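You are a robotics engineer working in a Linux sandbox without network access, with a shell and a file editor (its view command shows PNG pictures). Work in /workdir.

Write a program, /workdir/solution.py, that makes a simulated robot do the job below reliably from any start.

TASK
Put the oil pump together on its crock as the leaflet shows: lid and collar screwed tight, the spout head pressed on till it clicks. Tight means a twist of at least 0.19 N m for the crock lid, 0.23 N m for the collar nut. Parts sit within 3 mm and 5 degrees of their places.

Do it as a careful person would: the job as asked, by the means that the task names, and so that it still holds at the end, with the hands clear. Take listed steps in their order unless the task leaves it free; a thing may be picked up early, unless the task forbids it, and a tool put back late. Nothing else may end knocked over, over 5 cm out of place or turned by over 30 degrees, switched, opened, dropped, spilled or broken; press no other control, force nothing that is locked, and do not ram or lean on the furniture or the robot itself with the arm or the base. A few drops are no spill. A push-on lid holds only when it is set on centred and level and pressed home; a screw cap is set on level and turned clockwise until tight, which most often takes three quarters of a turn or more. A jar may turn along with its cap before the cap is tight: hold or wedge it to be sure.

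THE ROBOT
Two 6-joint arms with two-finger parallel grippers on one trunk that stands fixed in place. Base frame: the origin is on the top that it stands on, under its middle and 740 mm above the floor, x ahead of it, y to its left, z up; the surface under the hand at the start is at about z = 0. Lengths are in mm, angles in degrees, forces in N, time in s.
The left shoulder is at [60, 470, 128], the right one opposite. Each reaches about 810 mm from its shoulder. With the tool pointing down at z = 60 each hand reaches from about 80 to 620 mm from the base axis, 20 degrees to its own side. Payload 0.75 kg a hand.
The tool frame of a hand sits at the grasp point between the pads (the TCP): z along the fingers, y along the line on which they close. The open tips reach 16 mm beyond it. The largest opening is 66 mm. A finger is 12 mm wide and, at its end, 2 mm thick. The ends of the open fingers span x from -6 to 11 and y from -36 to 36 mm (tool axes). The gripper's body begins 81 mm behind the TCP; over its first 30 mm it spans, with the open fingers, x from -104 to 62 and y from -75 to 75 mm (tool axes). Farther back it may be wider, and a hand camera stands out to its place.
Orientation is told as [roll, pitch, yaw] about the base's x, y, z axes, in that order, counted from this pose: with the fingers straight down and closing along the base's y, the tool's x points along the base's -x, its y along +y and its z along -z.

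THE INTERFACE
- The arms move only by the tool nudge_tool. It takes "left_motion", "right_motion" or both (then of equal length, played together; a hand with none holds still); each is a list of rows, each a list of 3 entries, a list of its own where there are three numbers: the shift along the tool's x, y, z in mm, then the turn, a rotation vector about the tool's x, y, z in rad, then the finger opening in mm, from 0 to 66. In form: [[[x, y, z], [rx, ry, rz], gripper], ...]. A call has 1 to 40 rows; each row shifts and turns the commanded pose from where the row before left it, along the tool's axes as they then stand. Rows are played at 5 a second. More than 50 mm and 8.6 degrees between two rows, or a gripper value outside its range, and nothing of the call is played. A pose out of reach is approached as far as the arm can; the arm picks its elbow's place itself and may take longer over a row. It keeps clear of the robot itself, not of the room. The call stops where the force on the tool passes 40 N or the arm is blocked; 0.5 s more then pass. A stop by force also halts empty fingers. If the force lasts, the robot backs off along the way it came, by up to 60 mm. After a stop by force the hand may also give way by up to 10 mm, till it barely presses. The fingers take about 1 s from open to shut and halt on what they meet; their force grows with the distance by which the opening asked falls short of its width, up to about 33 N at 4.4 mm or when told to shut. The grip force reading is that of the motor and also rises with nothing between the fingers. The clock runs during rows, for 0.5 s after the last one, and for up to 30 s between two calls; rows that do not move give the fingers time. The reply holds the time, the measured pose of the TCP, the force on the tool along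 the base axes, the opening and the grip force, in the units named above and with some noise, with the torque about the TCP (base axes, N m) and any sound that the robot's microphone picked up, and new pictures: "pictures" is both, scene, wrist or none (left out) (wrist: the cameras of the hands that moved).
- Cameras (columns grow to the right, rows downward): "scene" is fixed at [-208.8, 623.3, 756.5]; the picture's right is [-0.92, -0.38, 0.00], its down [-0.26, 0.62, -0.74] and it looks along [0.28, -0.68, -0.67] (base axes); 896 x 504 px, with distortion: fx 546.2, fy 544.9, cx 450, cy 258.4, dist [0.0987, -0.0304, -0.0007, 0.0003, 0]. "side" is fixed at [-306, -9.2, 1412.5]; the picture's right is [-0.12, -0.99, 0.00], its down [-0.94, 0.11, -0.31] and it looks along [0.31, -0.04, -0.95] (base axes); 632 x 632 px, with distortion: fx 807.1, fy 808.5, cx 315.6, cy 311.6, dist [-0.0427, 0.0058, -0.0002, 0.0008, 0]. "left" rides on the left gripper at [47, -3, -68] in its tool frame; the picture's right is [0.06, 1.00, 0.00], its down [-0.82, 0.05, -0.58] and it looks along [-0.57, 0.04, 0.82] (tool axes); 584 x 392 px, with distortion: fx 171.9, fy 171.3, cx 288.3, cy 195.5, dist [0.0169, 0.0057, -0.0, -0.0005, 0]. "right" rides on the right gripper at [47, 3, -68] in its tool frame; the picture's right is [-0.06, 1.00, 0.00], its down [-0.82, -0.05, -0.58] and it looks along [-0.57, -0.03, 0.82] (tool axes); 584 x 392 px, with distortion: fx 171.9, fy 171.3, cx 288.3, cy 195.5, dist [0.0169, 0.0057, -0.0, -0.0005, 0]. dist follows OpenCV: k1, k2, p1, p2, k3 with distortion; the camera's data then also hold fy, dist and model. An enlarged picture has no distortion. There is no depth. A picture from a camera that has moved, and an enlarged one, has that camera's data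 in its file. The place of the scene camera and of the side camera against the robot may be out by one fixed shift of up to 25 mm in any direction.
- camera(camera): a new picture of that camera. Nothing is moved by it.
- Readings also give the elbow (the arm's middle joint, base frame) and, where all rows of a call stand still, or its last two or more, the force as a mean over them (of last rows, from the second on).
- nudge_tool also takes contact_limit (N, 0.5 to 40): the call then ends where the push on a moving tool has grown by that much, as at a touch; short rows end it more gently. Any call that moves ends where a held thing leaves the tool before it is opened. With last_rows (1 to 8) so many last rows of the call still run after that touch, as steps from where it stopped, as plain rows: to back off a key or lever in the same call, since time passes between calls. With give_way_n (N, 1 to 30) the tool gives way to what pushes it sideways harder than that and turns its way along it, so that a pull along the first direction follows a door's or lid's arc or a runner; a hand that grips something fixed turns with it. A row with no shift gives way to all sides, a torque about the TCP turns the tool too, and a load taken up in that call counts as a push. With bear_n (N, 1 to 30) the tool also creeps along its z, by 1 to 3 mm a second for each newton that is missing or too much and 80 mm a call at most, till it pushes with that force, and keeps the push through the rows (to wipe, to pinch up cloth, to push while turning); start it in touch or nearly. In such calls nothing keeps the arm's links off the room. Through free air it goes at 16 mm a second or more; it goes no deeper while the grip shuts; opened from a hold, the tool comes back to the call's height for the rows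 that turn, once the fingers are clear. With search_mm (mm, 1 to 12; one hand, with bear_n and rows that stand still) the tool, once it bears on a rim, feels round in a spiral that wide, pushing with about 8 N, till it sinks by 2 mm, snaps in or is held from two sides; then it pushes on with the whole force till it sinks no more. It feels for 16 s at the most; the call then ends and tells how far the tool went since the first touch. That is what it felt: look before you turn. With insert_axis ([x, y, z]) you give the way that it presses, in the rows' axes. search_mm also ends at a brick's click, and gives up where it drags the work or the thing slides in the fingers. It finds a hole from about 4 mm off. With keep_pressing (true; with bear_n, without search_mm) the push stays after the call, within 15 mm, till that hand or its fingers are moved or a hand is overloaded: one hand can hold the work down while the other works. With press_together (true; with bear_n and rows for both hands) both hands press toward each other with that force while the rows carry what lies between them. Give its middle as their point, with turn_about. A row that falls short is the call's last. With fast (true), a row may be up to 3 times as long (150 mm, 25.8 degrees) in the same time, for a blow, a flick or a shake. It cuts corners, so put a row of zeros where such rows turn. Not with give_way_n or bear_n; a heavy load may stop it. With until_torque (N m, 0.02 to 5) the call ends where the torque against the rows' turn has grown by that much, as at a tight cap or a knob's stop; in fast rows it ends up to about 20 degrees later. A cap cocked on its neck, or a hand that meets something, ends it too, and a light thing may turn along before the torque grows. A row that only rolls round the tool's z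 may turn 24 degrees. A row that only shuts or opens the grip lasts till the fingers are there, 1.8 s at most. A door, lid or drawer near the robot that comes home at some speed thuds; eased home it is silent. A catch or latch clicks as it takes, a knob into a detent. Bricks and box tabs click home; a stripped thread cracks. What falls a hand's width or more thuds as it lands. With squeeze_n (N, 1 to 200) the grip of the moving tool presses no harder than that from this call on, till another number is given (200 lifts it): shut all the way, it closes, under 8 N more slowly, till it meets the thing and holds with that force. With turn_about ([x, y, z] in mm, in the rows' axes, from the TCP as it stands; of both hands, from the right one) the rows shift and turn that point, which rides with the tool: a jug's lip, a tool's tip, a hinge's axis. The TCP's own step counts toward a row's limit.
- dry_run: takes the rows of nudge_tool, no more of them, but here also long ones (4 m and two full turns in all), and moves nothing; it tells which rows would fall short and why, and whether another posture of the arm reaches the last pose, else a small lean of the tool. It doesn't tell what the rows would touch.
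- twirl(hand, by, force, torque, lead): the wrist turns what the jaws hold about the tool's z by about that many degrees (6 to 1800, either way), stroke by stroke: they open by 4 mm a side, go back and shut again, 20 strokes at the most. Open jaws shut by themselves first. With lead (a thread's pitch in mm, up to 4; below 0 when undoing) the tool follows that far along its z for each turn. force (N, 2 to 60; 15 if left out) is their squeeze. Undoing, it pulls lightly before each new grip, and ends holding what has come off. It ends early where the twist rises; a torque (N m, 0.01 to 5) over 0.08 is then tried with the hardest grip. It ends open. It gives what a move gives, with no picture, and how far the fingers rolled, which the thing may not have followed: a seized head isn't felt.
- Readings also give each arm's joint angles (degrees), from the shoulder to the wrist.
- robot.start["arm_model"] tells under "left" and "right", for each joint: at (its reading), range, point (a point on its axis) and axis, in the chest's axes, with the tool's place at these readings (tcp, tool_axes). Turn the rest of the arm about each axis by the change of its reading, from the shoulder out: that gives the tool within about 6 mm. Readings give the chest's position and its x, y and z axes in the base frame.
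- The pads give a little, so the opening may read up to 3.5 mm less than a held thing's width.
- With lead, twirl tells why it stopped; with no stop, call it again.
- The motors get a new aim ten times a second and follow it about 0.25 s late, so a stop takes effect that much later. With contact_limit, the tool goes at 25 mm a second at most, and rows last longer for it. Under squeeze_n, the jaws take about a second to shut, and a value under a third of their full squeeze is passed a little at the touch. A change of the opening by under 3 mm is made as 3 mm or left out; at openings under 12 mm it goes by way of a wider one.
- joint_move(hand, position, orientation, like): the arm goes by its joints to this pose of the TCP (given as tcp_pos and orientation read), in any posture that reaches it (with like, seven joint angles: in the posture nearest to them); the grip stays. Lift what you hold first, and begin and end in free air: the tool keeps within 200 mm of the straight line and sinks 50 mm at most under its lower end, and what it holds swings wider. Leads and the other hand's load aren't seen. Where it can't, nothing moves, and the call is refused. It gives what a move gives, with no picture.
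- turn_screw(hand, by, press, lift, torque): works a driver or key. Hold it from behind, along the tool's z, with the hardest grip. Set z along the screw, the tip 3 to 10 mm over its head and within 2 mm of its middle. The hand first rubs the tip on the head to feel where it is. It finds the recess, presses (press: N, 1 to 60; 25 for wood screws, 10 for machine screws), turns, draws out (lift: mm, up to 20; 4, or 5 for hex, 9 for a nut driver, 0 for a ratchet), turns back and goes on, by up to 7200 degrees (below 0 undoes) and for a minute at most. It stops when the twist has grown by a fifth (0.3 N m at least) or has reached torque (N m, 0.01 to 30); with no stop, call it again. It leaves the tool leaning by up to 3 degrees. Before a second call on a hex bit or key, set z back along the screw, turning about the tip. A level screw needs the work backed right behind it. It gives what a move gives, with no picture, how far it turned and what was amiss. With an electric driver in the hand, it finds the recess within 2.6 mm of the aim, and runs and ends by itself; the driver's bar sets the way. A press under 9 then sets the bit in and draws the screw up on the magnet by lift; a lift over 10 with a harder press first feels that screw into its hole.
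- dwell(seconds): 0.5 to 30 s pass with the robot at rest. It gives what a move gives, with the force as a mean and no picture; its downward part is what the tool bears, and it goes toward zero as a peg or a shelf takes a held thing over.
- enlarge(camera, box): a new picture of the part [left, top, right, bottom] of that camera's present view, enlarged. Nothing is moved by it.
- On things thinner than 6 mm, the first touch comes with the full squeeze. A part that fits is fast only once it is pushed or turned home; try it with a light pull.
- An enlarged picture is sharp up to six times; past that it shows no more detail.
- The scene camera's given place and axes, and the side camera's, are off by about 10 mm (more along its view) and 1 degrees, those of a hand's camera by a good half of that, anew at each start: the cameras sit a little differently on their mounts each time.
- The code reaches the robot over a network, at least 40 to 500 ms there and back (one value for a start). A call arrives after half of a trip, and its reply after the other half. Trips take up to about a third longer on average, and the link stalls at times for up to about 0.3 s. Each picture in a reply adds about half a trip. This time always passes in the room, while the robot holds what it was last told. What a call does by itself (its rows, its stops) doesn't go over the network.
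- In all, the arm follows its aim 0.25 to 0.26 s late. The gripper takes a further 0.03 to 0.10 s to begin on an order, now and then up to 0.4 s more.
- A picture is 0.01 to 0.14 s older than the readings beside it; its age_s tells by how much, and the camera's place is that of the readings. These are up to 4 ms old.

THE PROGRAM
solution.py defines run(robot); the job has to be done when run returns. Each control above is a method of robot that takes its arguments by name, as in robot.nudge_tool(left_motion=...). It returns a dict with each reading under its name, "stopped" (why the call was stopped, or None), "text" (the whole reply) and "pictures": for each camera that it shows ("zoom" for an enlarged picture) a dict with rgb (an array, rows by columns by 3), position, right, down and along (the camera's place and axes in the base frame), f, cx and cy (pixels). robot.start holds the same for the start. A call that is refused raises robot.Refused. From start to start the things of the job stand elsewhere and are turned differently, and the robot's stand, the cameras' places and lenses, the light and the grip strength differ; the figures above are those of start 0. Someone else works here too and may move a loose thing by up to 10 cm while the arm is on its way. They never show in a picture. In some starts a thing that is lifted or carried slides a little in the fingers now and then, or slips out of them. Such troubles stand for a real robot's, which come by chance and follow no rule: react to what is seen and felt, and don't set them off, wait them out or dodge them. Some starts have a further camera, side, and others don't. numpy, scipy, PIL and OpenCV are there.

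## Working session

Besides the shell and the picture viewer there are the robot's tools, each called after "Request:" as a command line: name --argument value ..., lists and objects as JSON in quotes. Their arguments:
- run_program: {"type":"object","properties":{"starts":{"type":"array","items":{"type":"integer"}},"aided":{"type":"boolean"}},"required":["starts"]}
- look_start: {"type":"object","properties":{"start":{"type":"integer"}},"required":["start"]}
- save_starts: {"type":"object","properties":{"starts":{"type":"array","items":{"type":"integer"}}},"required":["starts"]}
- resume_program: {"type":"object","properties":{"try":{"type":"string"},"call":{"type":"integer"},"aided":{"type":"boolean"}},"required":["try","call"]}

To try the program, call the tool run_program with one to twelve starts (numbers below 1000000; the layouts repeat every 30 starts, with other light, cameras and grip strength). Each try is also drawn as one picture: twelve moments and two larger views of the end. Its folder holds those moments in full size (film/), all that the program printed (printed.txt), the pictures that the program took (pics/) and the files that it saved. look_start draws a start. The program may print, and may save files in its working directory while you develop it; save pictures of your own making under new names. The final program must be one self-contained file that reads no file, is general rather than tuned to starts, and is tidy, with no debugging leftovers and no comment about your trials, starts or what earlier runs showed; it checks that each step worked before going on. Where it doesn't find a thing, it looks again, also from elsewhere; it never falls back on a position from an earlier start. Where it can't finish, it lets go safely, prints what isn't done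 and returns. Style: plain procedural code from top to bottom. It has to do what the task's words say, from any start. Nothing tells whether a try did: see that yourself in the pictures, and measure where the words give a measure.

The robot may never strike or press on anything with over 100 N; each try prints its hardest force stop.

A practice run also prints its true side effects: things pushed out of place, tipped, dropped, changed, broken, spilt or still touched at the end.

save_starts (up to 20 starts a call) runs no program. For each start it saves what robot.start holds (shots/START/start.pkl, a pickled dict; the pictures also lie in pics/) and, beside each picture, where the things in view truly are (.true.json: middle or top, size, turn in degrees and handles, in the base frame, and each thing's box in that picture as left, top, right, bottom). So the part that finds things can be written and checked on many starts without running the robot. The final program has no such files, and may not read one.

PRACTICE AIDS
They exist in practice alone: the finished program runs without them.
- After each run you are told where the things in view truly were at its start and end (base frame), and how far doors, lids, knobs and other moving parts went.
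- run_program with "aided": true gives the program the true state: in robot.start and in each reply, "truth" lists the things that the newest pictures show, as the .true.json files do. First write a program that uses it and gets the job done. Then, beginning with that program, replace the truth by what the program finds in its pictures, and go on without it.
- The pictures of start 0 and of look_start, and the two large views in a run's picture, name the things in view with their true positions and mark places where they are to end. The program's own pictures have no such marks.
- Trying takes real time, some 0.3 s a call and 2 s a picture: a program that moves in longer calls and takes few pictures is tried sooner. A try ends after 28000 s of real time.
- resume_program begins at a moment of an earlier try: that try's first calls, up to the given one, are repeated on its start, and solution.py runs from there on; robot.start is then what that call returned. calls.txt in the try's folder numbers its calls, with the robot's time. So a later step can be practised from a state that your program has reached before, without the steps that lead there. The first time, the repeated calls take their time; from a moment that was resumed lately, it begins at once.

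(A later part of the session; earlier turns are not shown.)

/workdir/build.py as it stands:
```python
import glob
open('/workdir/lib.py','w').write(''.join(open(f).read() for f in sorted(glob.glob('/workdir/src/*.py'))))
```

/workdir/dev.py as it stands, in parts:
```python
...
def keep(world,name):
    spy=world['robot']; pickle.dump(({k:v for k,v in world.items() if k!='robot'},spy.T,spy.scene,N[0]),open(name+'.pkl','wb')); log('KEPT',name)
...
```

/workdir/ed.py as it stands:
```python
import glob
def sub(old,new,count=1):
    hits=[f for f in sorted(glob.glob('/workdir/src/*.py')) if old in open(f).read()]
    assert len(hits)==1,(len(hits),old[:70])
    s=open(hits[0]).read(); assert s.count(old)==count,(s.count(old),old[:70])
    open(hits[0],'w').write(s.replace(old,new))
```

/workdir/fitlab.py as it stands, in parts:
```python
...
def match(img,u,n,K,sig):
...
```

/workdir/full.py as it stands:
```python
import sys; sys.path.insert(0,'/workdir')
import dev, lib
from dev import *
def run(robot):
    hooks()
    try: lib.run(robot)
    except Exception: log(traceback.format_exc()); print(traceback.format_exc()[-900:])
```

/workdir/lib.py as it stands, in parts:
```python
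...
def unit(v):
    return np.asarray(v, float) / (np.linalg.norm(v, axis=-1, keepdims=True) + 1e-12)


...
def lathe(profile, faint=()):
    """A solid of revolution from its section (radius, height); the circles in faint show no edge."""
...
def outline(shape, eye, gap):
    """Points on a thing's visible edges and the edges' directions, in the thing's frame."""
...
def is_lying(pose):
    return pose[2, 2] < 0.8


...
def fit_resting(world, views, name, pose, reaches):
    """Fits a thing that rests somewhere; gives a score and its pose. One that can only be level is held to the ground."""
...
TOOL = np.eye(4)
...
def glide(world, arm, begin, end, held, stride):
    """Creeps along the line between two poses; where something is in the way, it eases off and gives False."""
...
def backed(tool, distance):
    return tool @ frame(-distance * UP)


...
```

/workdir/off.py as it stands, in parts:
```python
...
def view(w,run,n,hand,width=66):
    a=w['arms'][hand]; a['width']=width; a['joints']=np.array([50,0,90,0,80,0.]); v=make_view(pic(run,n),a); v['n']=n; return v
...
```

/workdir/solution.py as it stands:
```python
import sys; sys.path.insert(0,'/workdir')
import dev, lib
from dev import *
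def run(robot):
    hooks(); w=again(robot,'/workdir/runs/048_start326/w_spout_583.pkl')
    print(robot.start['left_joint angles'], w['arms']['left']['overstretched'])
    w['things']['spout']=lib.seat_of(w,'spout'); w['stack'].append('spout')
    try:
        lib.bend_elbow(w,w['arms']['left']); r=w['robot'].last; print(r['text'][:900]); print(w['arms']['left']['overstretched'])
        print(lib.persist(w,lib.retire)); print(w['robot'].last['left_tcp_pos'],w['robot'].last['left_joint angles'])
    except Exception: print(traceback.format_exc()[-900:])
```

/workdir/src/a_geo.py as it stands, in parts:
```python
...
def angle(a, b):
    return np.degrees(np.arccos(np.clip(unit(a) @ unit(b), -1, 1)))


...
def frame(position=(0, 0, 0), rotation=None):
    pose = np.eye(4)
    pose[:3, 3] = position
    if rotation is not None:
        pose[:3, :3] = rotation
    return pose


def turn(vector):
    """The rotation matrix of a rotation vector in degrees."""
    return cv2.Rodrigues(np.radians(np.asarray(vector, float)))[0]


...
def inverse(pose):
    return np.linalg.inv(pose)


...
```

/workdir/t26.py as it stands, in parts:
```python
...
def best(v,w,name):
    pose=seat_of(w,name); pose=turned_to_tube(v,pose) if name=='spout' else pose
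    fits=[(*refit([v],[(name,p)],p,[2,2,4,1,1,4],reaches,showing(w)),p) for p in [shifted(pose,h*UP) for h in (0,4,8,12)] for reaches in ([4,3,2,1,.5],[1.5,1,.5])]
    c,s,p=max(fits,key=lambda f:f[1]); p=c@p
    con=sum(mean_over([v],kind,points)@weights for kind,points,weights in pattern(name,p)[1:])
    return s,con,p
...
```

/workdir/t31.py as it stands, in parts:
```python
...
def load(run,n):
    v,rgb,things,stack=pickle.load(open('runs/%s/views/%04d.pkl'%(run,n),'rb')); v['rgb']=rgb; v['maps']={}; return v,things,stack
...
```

```bash
cd /workdir && grep -n "=====\|EXC\|score collar\|plan collar\|truth collar\|on_stack collar" runs/048_start323/trace.txt | sed -n '/===== collar/,/===== spout/p' | cut -c1-170 | head -90; cat runs/048_start323/printed.txt | head; cat t31.py
```

```text
452:[380] ===== collar
456:[385]   score collar 1 0.94 [125.6  91.3   8.4] tilt 14 sunk 2.5
458:[385]   score collar 1 0.94 [125.6  91.3   8.4] tilt 14 sunk 2.5
461:[385]   score collar 1 0.48 [124.9  86.2  31.3] tilt 168 sunk 3.9
463:[385]   score collar 1 0.54 [124.   91.8  65.5] tilt 173 sunk 31.9
464:[386] plan collar left price 12.2 straight depth 8 lean 24 tilt 12 13 66.0 [ 82.1  10.6 118.5  -5.2  42.9   9.8] 1.8s
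467:[388]   score collar 1 0.91 [125.7  91.1   8.1] tilt 13 sunk 2.4
469:[388]   score collar 1 0.91 [125.7  91.1   8.1] tilt 13 sunk 2.4
472:[388]   score collar 1 0.46 [124.5  87.9  29.5] tilt 173 sunk 0.3
474:[388]   score collar 1 0.44 [124.6  88.1  30. ] tilt 175 sunk 0.6
482:[407]   EXC Mishap('the collar slipped out of the fingers')
483:[407]   truth collar [146.0, -112.0, 26.0] yaw 110.0 tilt 90 [-8.0, 59.0] {}
488:[409] ===== collar
489:[415]   score collar 3 0.33 [22.1 51.2  1.4] tilt 9 sunk 2.5
490:[415]   score collar 3 0.33 [40.4 32.1 18.6] tilt 24 sunk 8.6
491:[415]   score collar 3 0.36 [26.  47.7 32.9] tilt 148 sunk 0.6
492:[415]   score collar 3 0.15 [175.7  73.8  16.1] tilt 165 sunk 12.1
493:[415]   score collar 3 0.45 [ 38.  -11.7  38.9] tilt 98 sunk 10.8
494:[415]   score collar 3 0.41 [ 64.1 272.4  29.7] tilt 87 sunk 3.3
497:[417]   score collar 1 0.32 [20.2 43.4 38.1] tilt 147 sunk 5.6
499:[417]   score collar 1 0.30 [23.3 47.  41. ] tilt 135 sunk 7.5
502:[417]   score collar 1 0.27 [22.9 54.7  9.3] tilt 28 sunk 2.2
504:[417]   score collar 1 0.27 [22.9 53.5  4.5] tilt 17 sunk 2.6
507:[419]   score collar 1 0.44 [41.9 -4.9 33.9] tilt 97 sunk 6.3
509:[419]   score collar 1 0.52 [ 39.  -10.1  11.3] tilt 93 sunk 15.0
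512:[419]   score collar 1 0.39 [ 58.6 -13.4  24. ] tilt 82 sunk 0.7
514:[419]   score collar 1 0.47 [59.8 -1.6 19.8] tilt 84 sunk 5.1
517:[421]   score collar 1 0.15 [ 61.6 277.2  26.5] tilt 87 sunk 6.4
519:[421]   score collar 1 0.20 [ 62.8 273.3  34.2] tilt 92 sunk 0.3
522:[421]   score collar 1 0.11 [ 82.3 286.2  26.8] tilt 94 sunk 7.8
524:[421]   score collar 1 0.16 [ 80.1 284.1  36.9] tilt 87 sunk 4.0
527:[459]   score collar 1 0.85 [384.4 106.6  28.9] tilt 97 sunk 1.0
529:[459]   score collar 1 0.85 [381.6 105.6  17.2] tilt 97 sunk 10.7
532:[459]   score collar 1 0.76 [389.  127.3  17.7] tilt 83 sunk 7.1
534:[459]   score collar 1 0.76 [387.1 127.1  13.2] tilt 83 sunk 11.6
535:[460] plan collar left price 26.5 straight depth 11 lean 60 tilt 39 14 66.0 [  33.3   20.9  109.9   56.6   41.  -109.4] 1.5s
538:[462]   score collar 1 0.18 [389.6 103.9  25.4] tilt 97 sunk 2.3
540:[462]   score collar 1 0.18 [388.8 101.5  23.3] tilt 95 sunk 3.8
543:[462]   score collar 1 0.11 [386.8 124.9  24.7] tilt 86 sunk 0.2
545:[462]   score collar 1 0.17 [386.7 121.4  21.7] tilt 90 sunk 3.5
546:[462]   EXC Mishap('the collar is no longer where it was')
547:[462]   truth collar [154.0, -131.0, 26.0] yaw 108.0 tilt 90 [-8.0, 59.0] {}
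552:[464] ===== collar
553:[470]   score collar 3 0.21 [435.4 110.8   6.7] tilt 12 sunk 1.6
554:[470]   score collar 3 0.20 [258.   89.4  -2.9] tilt 15 sunk 16.6
555:[470]   score collar 3 0.21 [275.7 254.7  25.4] tilt 151 sunk 14.4
556:[470]   score collar 3 0.18 [242.2 106.8  26.4] tilt 160 sunk 9.2
557:[470]   score collar 3 0.47 [385.8 108.2  22.2] tilt 94 sunk 4.5
558:[470]   score collar 3 0.46 [294.7 245.7  18.8] tilt 87 sunk 13.2
561:[472]   score collar 1 0.83 [384.  105.1  19.6] tilt 98 sunk 8.4
563:[472]   score collar 1 0.33 [380.9 105.6  55.9] tilt 111 sunk 24.3
566:[472]   score collar 1 0.74 [389.6 126.6  16.2] tilt 82 sunk 8.6
568:[472]   score collar 1 0.26 [387.6 117.3  -3.1] tilt 72 sunk 26.8
569:[473] plan collar left price 38.9 straight depth 11 lean 60 tilt 39 14 62.4 [  33.3   22.3  110.1   58.7   40.4 -112.3] 0.5s
570:[474] plan collar right NONE
573:[476]   score collar 1 0.18 [386.2  93.9  16.9] tilt 101 sunk 12.0
575:[476]   score collar 1 0.19 [384.8  90.7  12.6] tilt 92 sunk 13.4
578:[476]   score collar 1 0.11 [393.1 124.9  15.5] tilt 81 sunk 9.2
580:[476]   score collar 1 0.15 [387.2 124.9  17.5] tilt 91 sunk 8.2
581:[476]   EXC Mishap('the collar is no longer where it was')
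582:[476]   truth collar [154.0, -131.0, 26.0] yaw 108.0 tilt 90 [-8.0, 59.0] {}
587:[478] ===== collar
588:[484]   score collar 3 0.19 [259.1  88.5  -3.4] tilt 19 sunk 18.3
589:[484]   score collar 3 0.22 [413.2 121.    3.7] tilt 37 sunk 11.2
590:[484]   score collar 3 0.23 [275.8 255.3  17.7] tilt 151 sunk 22.0
591:[484]   score collar 3 0.19 [242.2 105.6  19. ] tilt 171 sunk 15.2
592:[484]   score collar 3 0.59 [381.8 102.8  22.1] tilt 101 sunk 7.0
593:[484]   score collar 3 0.45 [294.8 244.8  20.2] tilt 87 sunk 11.7
596:[486]   score collar 1 0.75 [380.   97.   22.5] tilt 99 sunk 6.0
598:[486]   score collar 1 0.26 [379.1  99.9   7.9] tilt 102 sunk 21.4
601:[486]   score collar 1 0.67 [386.5 117.8  14.9] tilt 82 sunk 9.8
603:[486]   score collar 1 0.50 [385.7 116.2   2.1] tilt 83 sunk 22.7
606:[488]   score collar 1 0.26 [307.5 245.   43.6] tilt 93 sunk 9.3
608:[488]   score collar 1 0.63 [308.7 243.2  22.7] tilt 98 sunk 5.5
611:[488]   score collar 1 0.31 [285.8 253.   44.4] tilt 88 sunk 11.4
613:[488]   score collar 1 0.71 [287.  247.7  18.1] tilt 82 sunk 6.6
616:[489]   score collar 1 0.63 [308.4 242.7  24.1] tilt 98 sunk 4.1
618:[489]   score collar 1 0.63 [308.5 242.7  23.5] tilt 98 sunk 4.7
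621:[489]   score collar 1 0.71 [286.5 247.2  21.1] tilt 82 sunk 3.6
623:[489]   score collar 1 0.71 [286.5 247.2  21.1] tilt 82 sunk 3.6
626:[491]   score collar 1 0.23 [404.4 119.7   0.9] tilt 38 sunk 14.4
628:[491]   score collar 1 0.26 [414.1 117.   11. ] tilt 52 sunk 8.6
631:[491]   score collar 1 0.18 [413.7 100.6  27.1] tilt 136 sunk 6.6
633:[491]   score collar 1 0.20 [411.4 101.8  38.3] tilt 131 sunk 4.5
636:[529]   score collar 1 0.84 [383.5 105.4  19.3] tilt 98 sunk 8.7
638:[529]   score collar 1 0.84 [382.6 105.1  15.2] tilt 98 sunk 12.7
641:[529]   score collar 1 0.75 [389.1 126.8  14.4] tilt 82 sunk 10.4
643:[529]   score collar 1 0.76 [388.  126.6  11.1] tilt 82 sunk 13.7
644:[530] plan collar left price 41.1 straight depth 11 lean 60 tilt 39 14 62.4 [  33.5   22.2  110.3   58.5   40.1 -111.8] 0.7s
645:[531] plan collar right NONE
Mishap: the collar slipped out of the fingers.
Mishap: the collar is no longer where it was.
Mishap: the collar is no longer where it was.
Mishap: the collar is no longer where it was.
Mishap: the collar has moved.
The pump is put together.
from dev import *
def load(run,n):
    v,rgb,things,stack=pickle.load(open('runs/%s/views/%04d.pkl'%(run,n),'rb')); v['rgb']=rgb; v['maps']={}; return v,things,stack
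if __name__=='__main__':
    prof=[(21.9,0),(24.6,0),(25.2,0.8),(25.2,22.5),(8.2,22.5),(6.6,20.7),(6.6,19.5),(8.2,18),(20.6,18),(20.6,1.5)]
    SHAPES['collar']=lathe(prof,(1,6,8))
    ims=[]
    for n,c,tl in [(419,(41,94,15),10),(422,(41,94,15),10),(440,(41,94,15),10),(453,(41,94,15),10),(507,(28,92,12),0),(511,(28,92,12),0)]:
        v,things,_=load('037_start92',n); best=None
        for az in range(0,360,60):
            pose=frame(c,turn(tl*heading(az))@turn([180,0,0]))@inverse(middle_of('collar'))
            ch,s=refit([v],[('collar',pose)],frame(c),[4,4,4,5,5,2],[8,6,4,3,2,1,0.7])
            if best is None or s>best[0]: best=(s,ch@pose)
        print(n,'%.2f'%best[0],centre_of('collar',best[1]),angle(best[1][:3,2],UP),v['rgb'].shape)
        ims.append(draw(v,[('collar',best[1])],1))
    mont(ims,3,'v/a.png',584)
```

```bash
cd /workdir && grep -n "=====\|EXC\|score collar 1 0.[6-9]\|plan collar\|truth collar\|on_stack collar" runs/048_start323/trace.txt | sed -n '/\[531\]/,/===== spout/p' | cut -c1-170 | head -40; for f in runs/0[34]*/trace.txt; do grep -H "score collar 1 \(0.[6-9]\|1\.\).*tilt \(8.\|9.\|10.\) " $f | awk '{print $1,$5,$6,$7,$8,$9,$10,$11}' | sort -u -k1,1 | head -6; done | cut -c1-120
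```

```text
645:[531] plan collar right NONE
656:[533]   EXC Mishap('the collar is no longer where it was')
657:[533]   truth collar [154.0, -131.0, 26.0] yaw 108.0 tilt 90 [-8.0, 59.0] {}
662:[535] ===== collar
671:[543]   score collar 1 0.72 [378.8  96.2  15.8] tilt 99 sunk 12.7
676:[543]   score collar 1 0.66 [385.5 117.1   9.3] tilt 82 sunk 15.4
683:[545]   score collar 1 0.62 [308.2 243.7  26.2] tilt 98 sunk 2.0
688:[545]   score collar 1 0.71 [286.6 248.3  21.7] tilt 82 sunk 3.1
691:[546]   score collar 1 0.63 [307.5 238.3  23.5] tilt 98 sunk 4.7
693:[546]   score collar 1 0.63 [307.6 238.3  23.3] tilt 98 sunk 4.9
696:[546]   score collar 1 0.70 [286.1 247.5  23.6] tilt 82 sunk 1.1
698:[546]   score collar 1 0.70 [286.1 247.5  23.6] tilt 82 sunk 1.1
741:[593]   score collar 1 0.90 [ 149.1 -132.8   23.2] tilt 87 sunk 1.8
743:[593]   score collar 1 0.91 [ 149.2 -133.6   25.2] tilt 87 sunk 0.2
746:[593]   score collar 1 0.91 [ 170.8 -127.2   25.9] tilt 93 sunk 0.6
748:[593]   score collar 1 0.90 [ 170.8 -127.2   25.8] tilt 93 sunk 0.7
749:[594] plan collar right price 27.8 straight depth 11 lean 84 tilt 10 14 66.0 [  70.5    7.2  121.4    8.8   45.  -137.1] 2.8s
752:[596]   score collar 1 0.80 [ 147.  -134.3   25.6] tilt 89 sunk 0.6
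754:[596]   score collar 1 0.84 [ 146.9 -134.7   26.2] tilt 91 sunk 0.6
760:[596]   EXC Mishap('the collar has moved')
761:[596]   truth collar [154.0, -131.0, 26.0] yaw 108.0 tilt 90 [-8.0, 59.0] {}
766:[598] ===== collar
770:[603]   score collar 1 0.81 [ 173.3 -126.2   27.5] tilt 89 sunk 2.5
772:[603]   score collar 1 0.78 [ 173.3 -127.7   24.9] tilt 90 sunk 0.2
775:[603]   score collar 1 0.82 [ 151.9 -132.9   28. ] tilt 91 sunk 2.6
777:[603]   score collar 1 0.78 [ 151.8 -134.2   24.7] tilt 90 sunk 0.6
778:[607] plan collar left NONE
779:[609] plan collar right price 19.1 straight depth 8 lean 48 tilt 42 13 66.0 [ 98.6  13.8 125.1 -56.6  55.4 111.3] 1.5s
783:[613]   score collar 1 0.99 [ 170.  -127.5   25.4] tilt 92 sunk 0.7
785:[613]   score collar 1 0.97 [ 169.8 -126.8   25.4] tilt 92 sunk 0.7
788:[613]   score collar 1 0.97 [ 148.5 -133.9   24.2] tilt 88 sunk 0.8
790:[613]   score collar 1 0.97 [ 148.5 -133.9   24.1] tilt 88 sunk 0.8
791:[614] plan collar right price 19.6 straight depth 8 lean 48 tilt 45 13 66.0 [100.4  15.3 125.4 -58.8  57.3 116.1] 1.5s
794:[616]   score collar 1 0.80 [ 168.6 -126.3   28.6] tilt 92 sunk 2.7
796:[616]   score collar 1 0.80 [ 168.6 -126.3   28.6] tilt 92 sunk 2.7
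835:[680]   on_stack collar True [-0.2  0.5  0.  -0.7 -1.4  8.9]
836:[680]   truth collar [188.0, -21.0, 150.0] yaw 44.0 tilt 0 [139.0, 161.0] {}
901:[757]   on_stack collar True [-0.3  0.3 -0.  -0.6 -1.4  1.4]
902:[757]   truth collar [188.0, -20.0, 142.0] yaw -147.0 tilt 0 [131.0, 154.0] {}
903:[757]   truth collar [188.0, -20.0, 142.0] yaw -147.0 tilt 0 [131.0, 154.0] {}
runs/035_start34/trace.txt:[397] 0.66 [172.7 324.2 36.5] tilt 85 sunk
runs/035_start34/trace.txt:[398] 0.71 [172.6 324.1 36.1] tilt 85 sunk
runs/035_start34/trace.txt:[405] 0.66 [172.5 327.1 46.5] tilt 85 sunk
runs/035_start34/trace.txt:[412] 0.68 [172.3 325.8 44.7] tilt 84 sunk
runs/035_start34/trace.txt:[419] 0.67 [172.5 326.3 46.3] tilt 83 sunk
runs/035_start34/trace.txt:[426] 0.61 [172.4 325.7 42.5] tilt 85 sunk
runs/038_start120/trace.txt:[128] 1.23 [104.1 170.4 32.2] tilt 91 sunk
runs/038_start120/trace.txt:[131] 0.83 [102.9 172.1 35.2] tilt 92 sunk
runs/038_start123/trace.txt:[114] 1.17 [117.6 250.1 30. ] tilt 90
runs/038_start123/trace.txt:[117] 0.98 [116.1 252.7 34.8] tilt 91 sunk
runs/038_start125/trace.txt:[114] 1.11 [ 52.7 176.7 33.2] tilt 90
runs/038_start125/trace.txt:[117] 0.93 [ 52.3 177.1 36.1] tilt 91
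runs/038_start125/trace.txt:[167] 1.09 [ 52.2 176.2 35.2] tilt 90
runs/038_start125/trace.txt:[170] 1.09 [ 52.1 176.3 35.6] tilt 90
runs/038_start125/trace.txt:[220] 1.11 [ 53.2 170.2 35. ] tilt
runs/038_start125/trace.txt:[223] 0.95 [ 53.2 169.9 36.2] tilt 91
runs/038_start127/trace.txt:[197] 1.00 [129. 245.6 32. ] tilt 90
runs/038_start127/trace.txt:[198] 1.12 [129.3 244.1 26.3] tilt 89 sunk
runs/038_start127/trace.txt:[201] 0.91 [128.3 246. 34.8] tilt 91 sunk
runs/038_start127/trace.txt:[252] 1.04 [129.1 244. 28.2] tilt 89 sunk
runs/038_start127/trace.txt:[255] 0.96 [129.1 244.7 33.8] tilt 90 sunk
runs/038_start127/trace.txt:[274] 0.74 [124.2 240.3 70.2] tilt 90 sunk
runs/038_start128/trace.txt:[151] 1.17 [178.6 221.8 30.7] tilt 89 sunk
runs/038_start128/trace.txt:[154] 0.91 [178.3 221.9 34.6] tilt 92 sunk
runs/038_start130/trace.txt:[114] 1.00 [120.6 174.1 35.1] tilt 90 sunk
runs/038_start130/trace.txt:[117] 0.95 [117.2 172.6 37.8] tilt 91 sunk
runs/038_start131/trace.txt:[117] 1.20 [103. 199.6 34.4] tilt 91 sunk
runs/038_start131/trace.txt:[120] 0.94 [103.6 200.4 37.5] tilt 91 sunk
runs/038_start131/trace.txt:[167] 1.13 [101.7 201.9 33. ] tilt 91
runs/038_start131/trace.txt:[170] 1.08 [101.3 205.7 36.5] tilt 90 sunk
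runs/038_start133/trace.txt:[113] 0.70 [112.7 317.1 34.1] tilt 95 sunk
runs/038_start133/trace.txt:[191] 0.67 [ 85.6 -362.1 41.6] tilt 91
runs/038_start133/trace.txt:[246] 0.71 [112.9 317.1 30.5] tilt 95 sunk
runs/038_start133/trace.txt:[256] 0.64 [ 85.5 -339.8 39.1] tilt 90
runs/038_start133/trace.txt:[257] 0.66 [ 85.2 -362.4 40.5] tilt 90
runs/038_start133/trace.txt:[270] 0.64 [114. 339.4 27.2] tilt 85 sunk
runs/038_start136/trace.txt:[118] 1.22 [ 97.7 254.4 32.4] tilt 91
runs/038_start136/trace.txt:[121] 0.88 [ 99.1 254.9 35.3] tilt 91
runs/038_start138/trace.txt:[118] 1.24 [ 90.7 261.6 31.2] tilt 90
runs/038_start138/trace.txt:[121] 0.89 [ 89.4 264.2 34.9] tilt 91
runs/040_start150/trace.txt:[493] 0.95 [ 40. 236.1 23.2] tilt 93
runs/040_start150/trace.txt:[496] 0.93 [ 40.3 236.9 29.9] tilt 94
runs/040_start150/trace.txt:[499] 0.94 [ 40. 236.6 26.5] tilt 93
runs/040_start150/trace.txt:[502] 0.94 [ 39.7 236.5 25.3] tilt 92
runs/040_start150/trace.txt:[505] 0.95 [ 40. 236.4 26.7] tilt 93
runs/040_start150/trace.txt:[508] 0.94 [ 40.3 236.9 30.9] tilt 93
runs/040_start157/trace.txt:[844] 1.07 [221.5 249.7 34.4] tilt 91 sunk
runs/040_start157/trace.txt:[847] 0.90 [223. 249.9 37.9] tilt 91 sunk
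runs/040_start160/trace.txt:[557] 1.11 [201. 184.7 28.5] tilt 91 sunk
runs/040_start160/trace.txt:[558] 1.14 [199.8 186.8 31.3] tilt 91 sunk
runs/040_start160/trace.txt:[561] 0.95 [197.3 188.1 32.7] tilt 91 sunk
runs/040_start161/trace.txt:[564] 1.20 [130.8 170.5 30.2] tilt 92 sunk
runs/040_start161/trace.txt:[567] 0.78 [129.3 173.1 34.2] tilt 86 sunk
runs/040_start166/trace.txt:[544] 0.94 [ 96.5 318.7 17. ] tilt
runs/040_start166/trace.txt:[547] 0.73 [ 97. 320.5 14.2] tilt 105
runs/040_start166/trace.txt:[561] 0.63 [ 97.8 318.1 9.6] tilt 91
runs/040_start166/trace.txt:[607] 0.65 [ 76. -365.9 23.4] tilt 92
runs/040_start166/trace.txt:[609] 0.61 [ 93.7 -366.4 22.9] tilt 91
runs/040_start166/trace.txt:[622] 0.96 [ 97.4 318.9 18.1] tilt 91
runs/045_start214/trace.txt:[413] 0.92 [ 35.7 161.3 17.7] tilt 92
runs/045_start214/trace.txt:[427] 0.61 [173. 302.9 39. ] tilt 93
runs/045_start214/trace.txt:[428] 0.72 [167.2 303.2 44.4] tilt 94 sunk
runs/045_start214/trace.txt:[537] 1.22 [217.3 172.4 31.8] tilt 91 sunk
runs/045_start214/trace.txt:[540] 0.98 [219. 173.5 35.6] tilt 91 sunk
runs/048_start323/trace.txt:[459] 0.85 [384.4 106.6 28.9] tilt 97 sunk
runs/048_start323/trace.txt:[472] 0.83 [384. 105.1 19.6] tilt 98 sunk
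runs/048_start323/trace.txt:[486] 0.75 [380. 97. 22.5] tilt 99 sunk
runs/048_start323/trace.txt:[488] 0.63 [308.7 243.2 22.7] tilt 98 sunk
runs/048_start323/trace.txt:[489] 0.63 [308.4 242.7 24.1] tilt 98 sunk
runs/048_start323/trace.txt:[529] 0.84 [383.5 105.4 19.3] tilt 98 sunk
```

```bash
cd /workdir && cat > t56.py <<'EOF'
from t31 import *
import re,glob
old=lib.edge_profiles
CELLS=[0]
def thin(view,shape,seen_at,reach,hiders=()):
    e=old(view,shape,seen_at,reach,hiders)
    if e is None or not CELLS[0]: return e
    pixel=np.linalg.norm(inverse(seen_at)[:3,3])/view['focal'][0]; gap=max(1.0,4*pixel,reach/3)/pixel
    k=np.unique(np.floor(e['pixels']/(CELLS[0]*gap)),axis=0,return_index=True)[1]
    return {n:(v[k] if isinstance(v,np.ndarray) else v) for n,v in e.items()}
lib.edge_profiles=thin
def one(run,n,name,p,tilt,tag):
    v,things,stack=load(run,n); w={'things':things,'stack':stack}; out=[]
    for c in (0,1.0):
        CELLS[0]=c; best=(-9,None)
        for az in (range(0,360,30) if tilt>20 else [0]):
            pose=frame(p,turn([0,0,az])@turn([0,tilt,0]))
            s,q=lib.fit_resting(w,[v],name,pose,[4,3,2,1,.7])
            if s>best[0] and abs(angle(q[:3,2],UP)-tilt)<25: best=(s,q)
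        out.append(best[0])
    print(tag,run,n,name,tilt,'%.2f -> %.2f'%tuple(out),flush=True)
def best_of(run,n,name):
    r=[]
    for l in open('runs/%s/trace.txt'%run):
        m=re.match(r'\[%d\]   score %s 1 ([\d.]+) \[(.*?)\] tilt (\d+)'%(n,name),l)
        if m: r.append((float(m.group(1)),[float(x) for x in m.group(2).split()],int(m.group(3))))
    return max(r)[1:]
if __name__=='__main__':
  for tag,L in (('FALSE',[('048_start323',n) for n in (459,472,486,488,529,545)]+[('045_start214',428),('040_start166',607),('038_start133',113),('038_start133',191)]),
              ('true',[('048_start323',n) for n in (593,596,603,613,616)]+[('045_start214',n) for n in (413,537,540)]+[('040_start150',493),('040_start157',847),('040_start161',567),('040_start166',544),('040_start166',547),('038_start120',131)])):
    for run,n in L:
        try: one(run,n,'collar',*best_of(run,n,'collar'),tag)
        except Exception as e: print(run,n,repr(e))
EOF
python t56.py
```

```text
FALSE 048_start323 459 collar 97 0.86 -> 0.60
FALSE 048_start323 472 collar 98 0.84 -> 0.58
FALSE 048_start323 486 collar 99 0.76 -> 0.57
FALSE 048_start323 488 collar 82 0.65 -> 0.43
FALSE 048_start323 529 collar 98 0.84 -> 0.57
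FALSE 048_start323 545 collar 82 0.39 -> 0.41
FALSE 045_start214 428 collar 86 0.78 -> 0.62
FALSE 040_start166 607 collar 92 0.65 -> 0.54
FALSE 038_start133 113 collar 95 0.70 -> 0.49
FALSE 038_start133 191 collar 91 0.70 -> 0.61
true 048_start323 593 collar 93 0.90 -> 0.98
true 048_start323 596 collar 90 1.08 -> 1.07
true 048_start323 603 collar 91 0.79 -> 0.84
true 048_start323 613 collar 92 0.99 -> 1.06
true 048_start323 616 collar 92 0.81 -> 0.81
true 045_start214 413 collar 92 0.91 -> 0.69
true 045_start214 537 collar 90 1.23 -> 1.25
true 045_start214 540 collar 91 1.03 -> 1.03
true 040_start150 493 collar 93 0.95 -> 0.69
true 040_start157 847 collar 91 0.88 -> 0.88
true 040_start161 567 collar 86 0.74 -> 0.74
true 040_start166 544 collar 90 1.03 -> 0.80
true 040_start166 547 collar 105 0.73 -> 0.55
true 038_start120 131 collar 92 0.85 -> 0.85
```

```bash
cd /workdir && cat > e9.py <<'EOF'
from ed import sub
sub('''    The hiders are shapes that may be in front of it, with their poses in its frame."""
''','''    The hiders are shapes that may be in front of it, with their poses in its frame. Seen from its side, the circles
    of a flat thing fall on one another and count only once."""
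''')
sub('''    points, tangents = outline(shape, eye, max(1.0, 4 * pixel, reach / 3))
''','''    gap = max(1.0, 4 * pixel, reach / 3)
    points, tangents = outline(shape, eye, gap)
''')
sub('''    for other, other_at in hiders:
        keep[keep]''','''    if shape.get("flat") and abs(unit(eye)[2]) < 0.5:
        keep &= np.isin(np.arange(len(keep)), np.unique(pixels // (gap / pixel), axis=0, return_index=True)[1])
    for other, other_at in hiders:
        keep[keep]''')
sub('''def lathe(profile, faint=()):''','''def lathe(profile, faint=(), flat=False):''')
sub('''"drums": drums, "cue": "log",
            "bounds"''','''"drums": drums, "cue": "log",
            "flat": flat, "bounds"''')
sub('''(17, 12), (47, 12)], (0, 11, 12)),''','''(17, 12), (47, 12)], (0, 11, 12), flat=True),''')
sub('''(21, 1.1)], (7,)),''','''(21, 1.1)], (7,), flat=True),''')
sub('''(0.1 * (name == "collar" and is_lying(pose)), pose)''','''(0.06 * (name == "collar" and is_lying(pose)), pose)''')
EOF
python e9.py && python build.py && sed -i 's/for c in (0,1.0):/for c in (0,0):/' t56.py && python t56.py && awk 'length>128' lib.py; python - <<'EOF'
import re
s=open('/workdir/lib.py').read()
print(max(map(len,s.split('\n'))), len(s.split('\n')))
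EOF
```

```text
FALSE 048_start323 459 collar 97 0.59 -> 0.59
FALSE 048_start323 472 collar 98 0.59 -> 0.59
FALSE 048_start323 486 collar 99 0.53 -> 0.53
FALSE 048_start323 488 collar 82 0.43 -> 0.43
FALSE 048_start323 529 collar 98 0.58 -> 0.58
FALSE 048_start323 545 collar 82 0.38 -> 0.38
FALSE 045_start214 428 collar 86 0.61 -> 0.61
FALSE 040_start166 607 collar 92 0.55 -> 0.55
FALSE 038_start133 113 collar 95 0.51 -> 0.51
FALSE 038_start133 191 collar 91 0.60 -> 0.60
true 048_start323 593 collar 93 0.97 -> 0.97
true 048_start323 596 collar 90 1.07 -> 1.07
true 048_start323 603 collar 91 0.85 -> 0.85
true 048_start323 613 collar 92 1.06 -> 1.06
true 048_start323 616 collar 92 0.81 -> 0.81
true 045_start214 413 collar 92 0.69 -> 0.69
true 045_start214 537 collar 90 1.25 -> 1.25
true 045_start214 540 collar 91 1.03 -> 1.03
true 040_start150 493 collar 93 0.69 -> 0.69
true 040_start157 847 collar 91 0.88 -> 0.88
true 040_start161 567 collar 86 0.74 -> 0.74
true 040_start166 544 collar 90 0.80 -> 0.80
true 040_start166 547 collar 105 0.44 -> 0.44
true 038_start120 131 collar 92 0.85 -> 0.85
    if not (glide(world, arm, backed(tool, 40), backed(tool, 8), TOOL, 6) and glide(world, arm, backed(tool, 8), tool, TOOL, 3)):
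129 1911
```

```bash
cd /workdir && python - <<'EOF'
from ed import sub
sub('''    if not (glide(world, arm, backed(tool, 40), backed(tool, 8), TOOL, 6) and glide(world, arm, backed(tool, 8), tool, TOOL, 3)):
''','''    near = backed(tool, 8)
    if not (glide(world, arm, backed(tool, 40), near, TOOL, 6) and glide(world, arm, near, tool, TOOL, 3)):
''')
EOF
python build.py && cp full.py solution.py && python -c "import lib"
```

```text
(no output)
```

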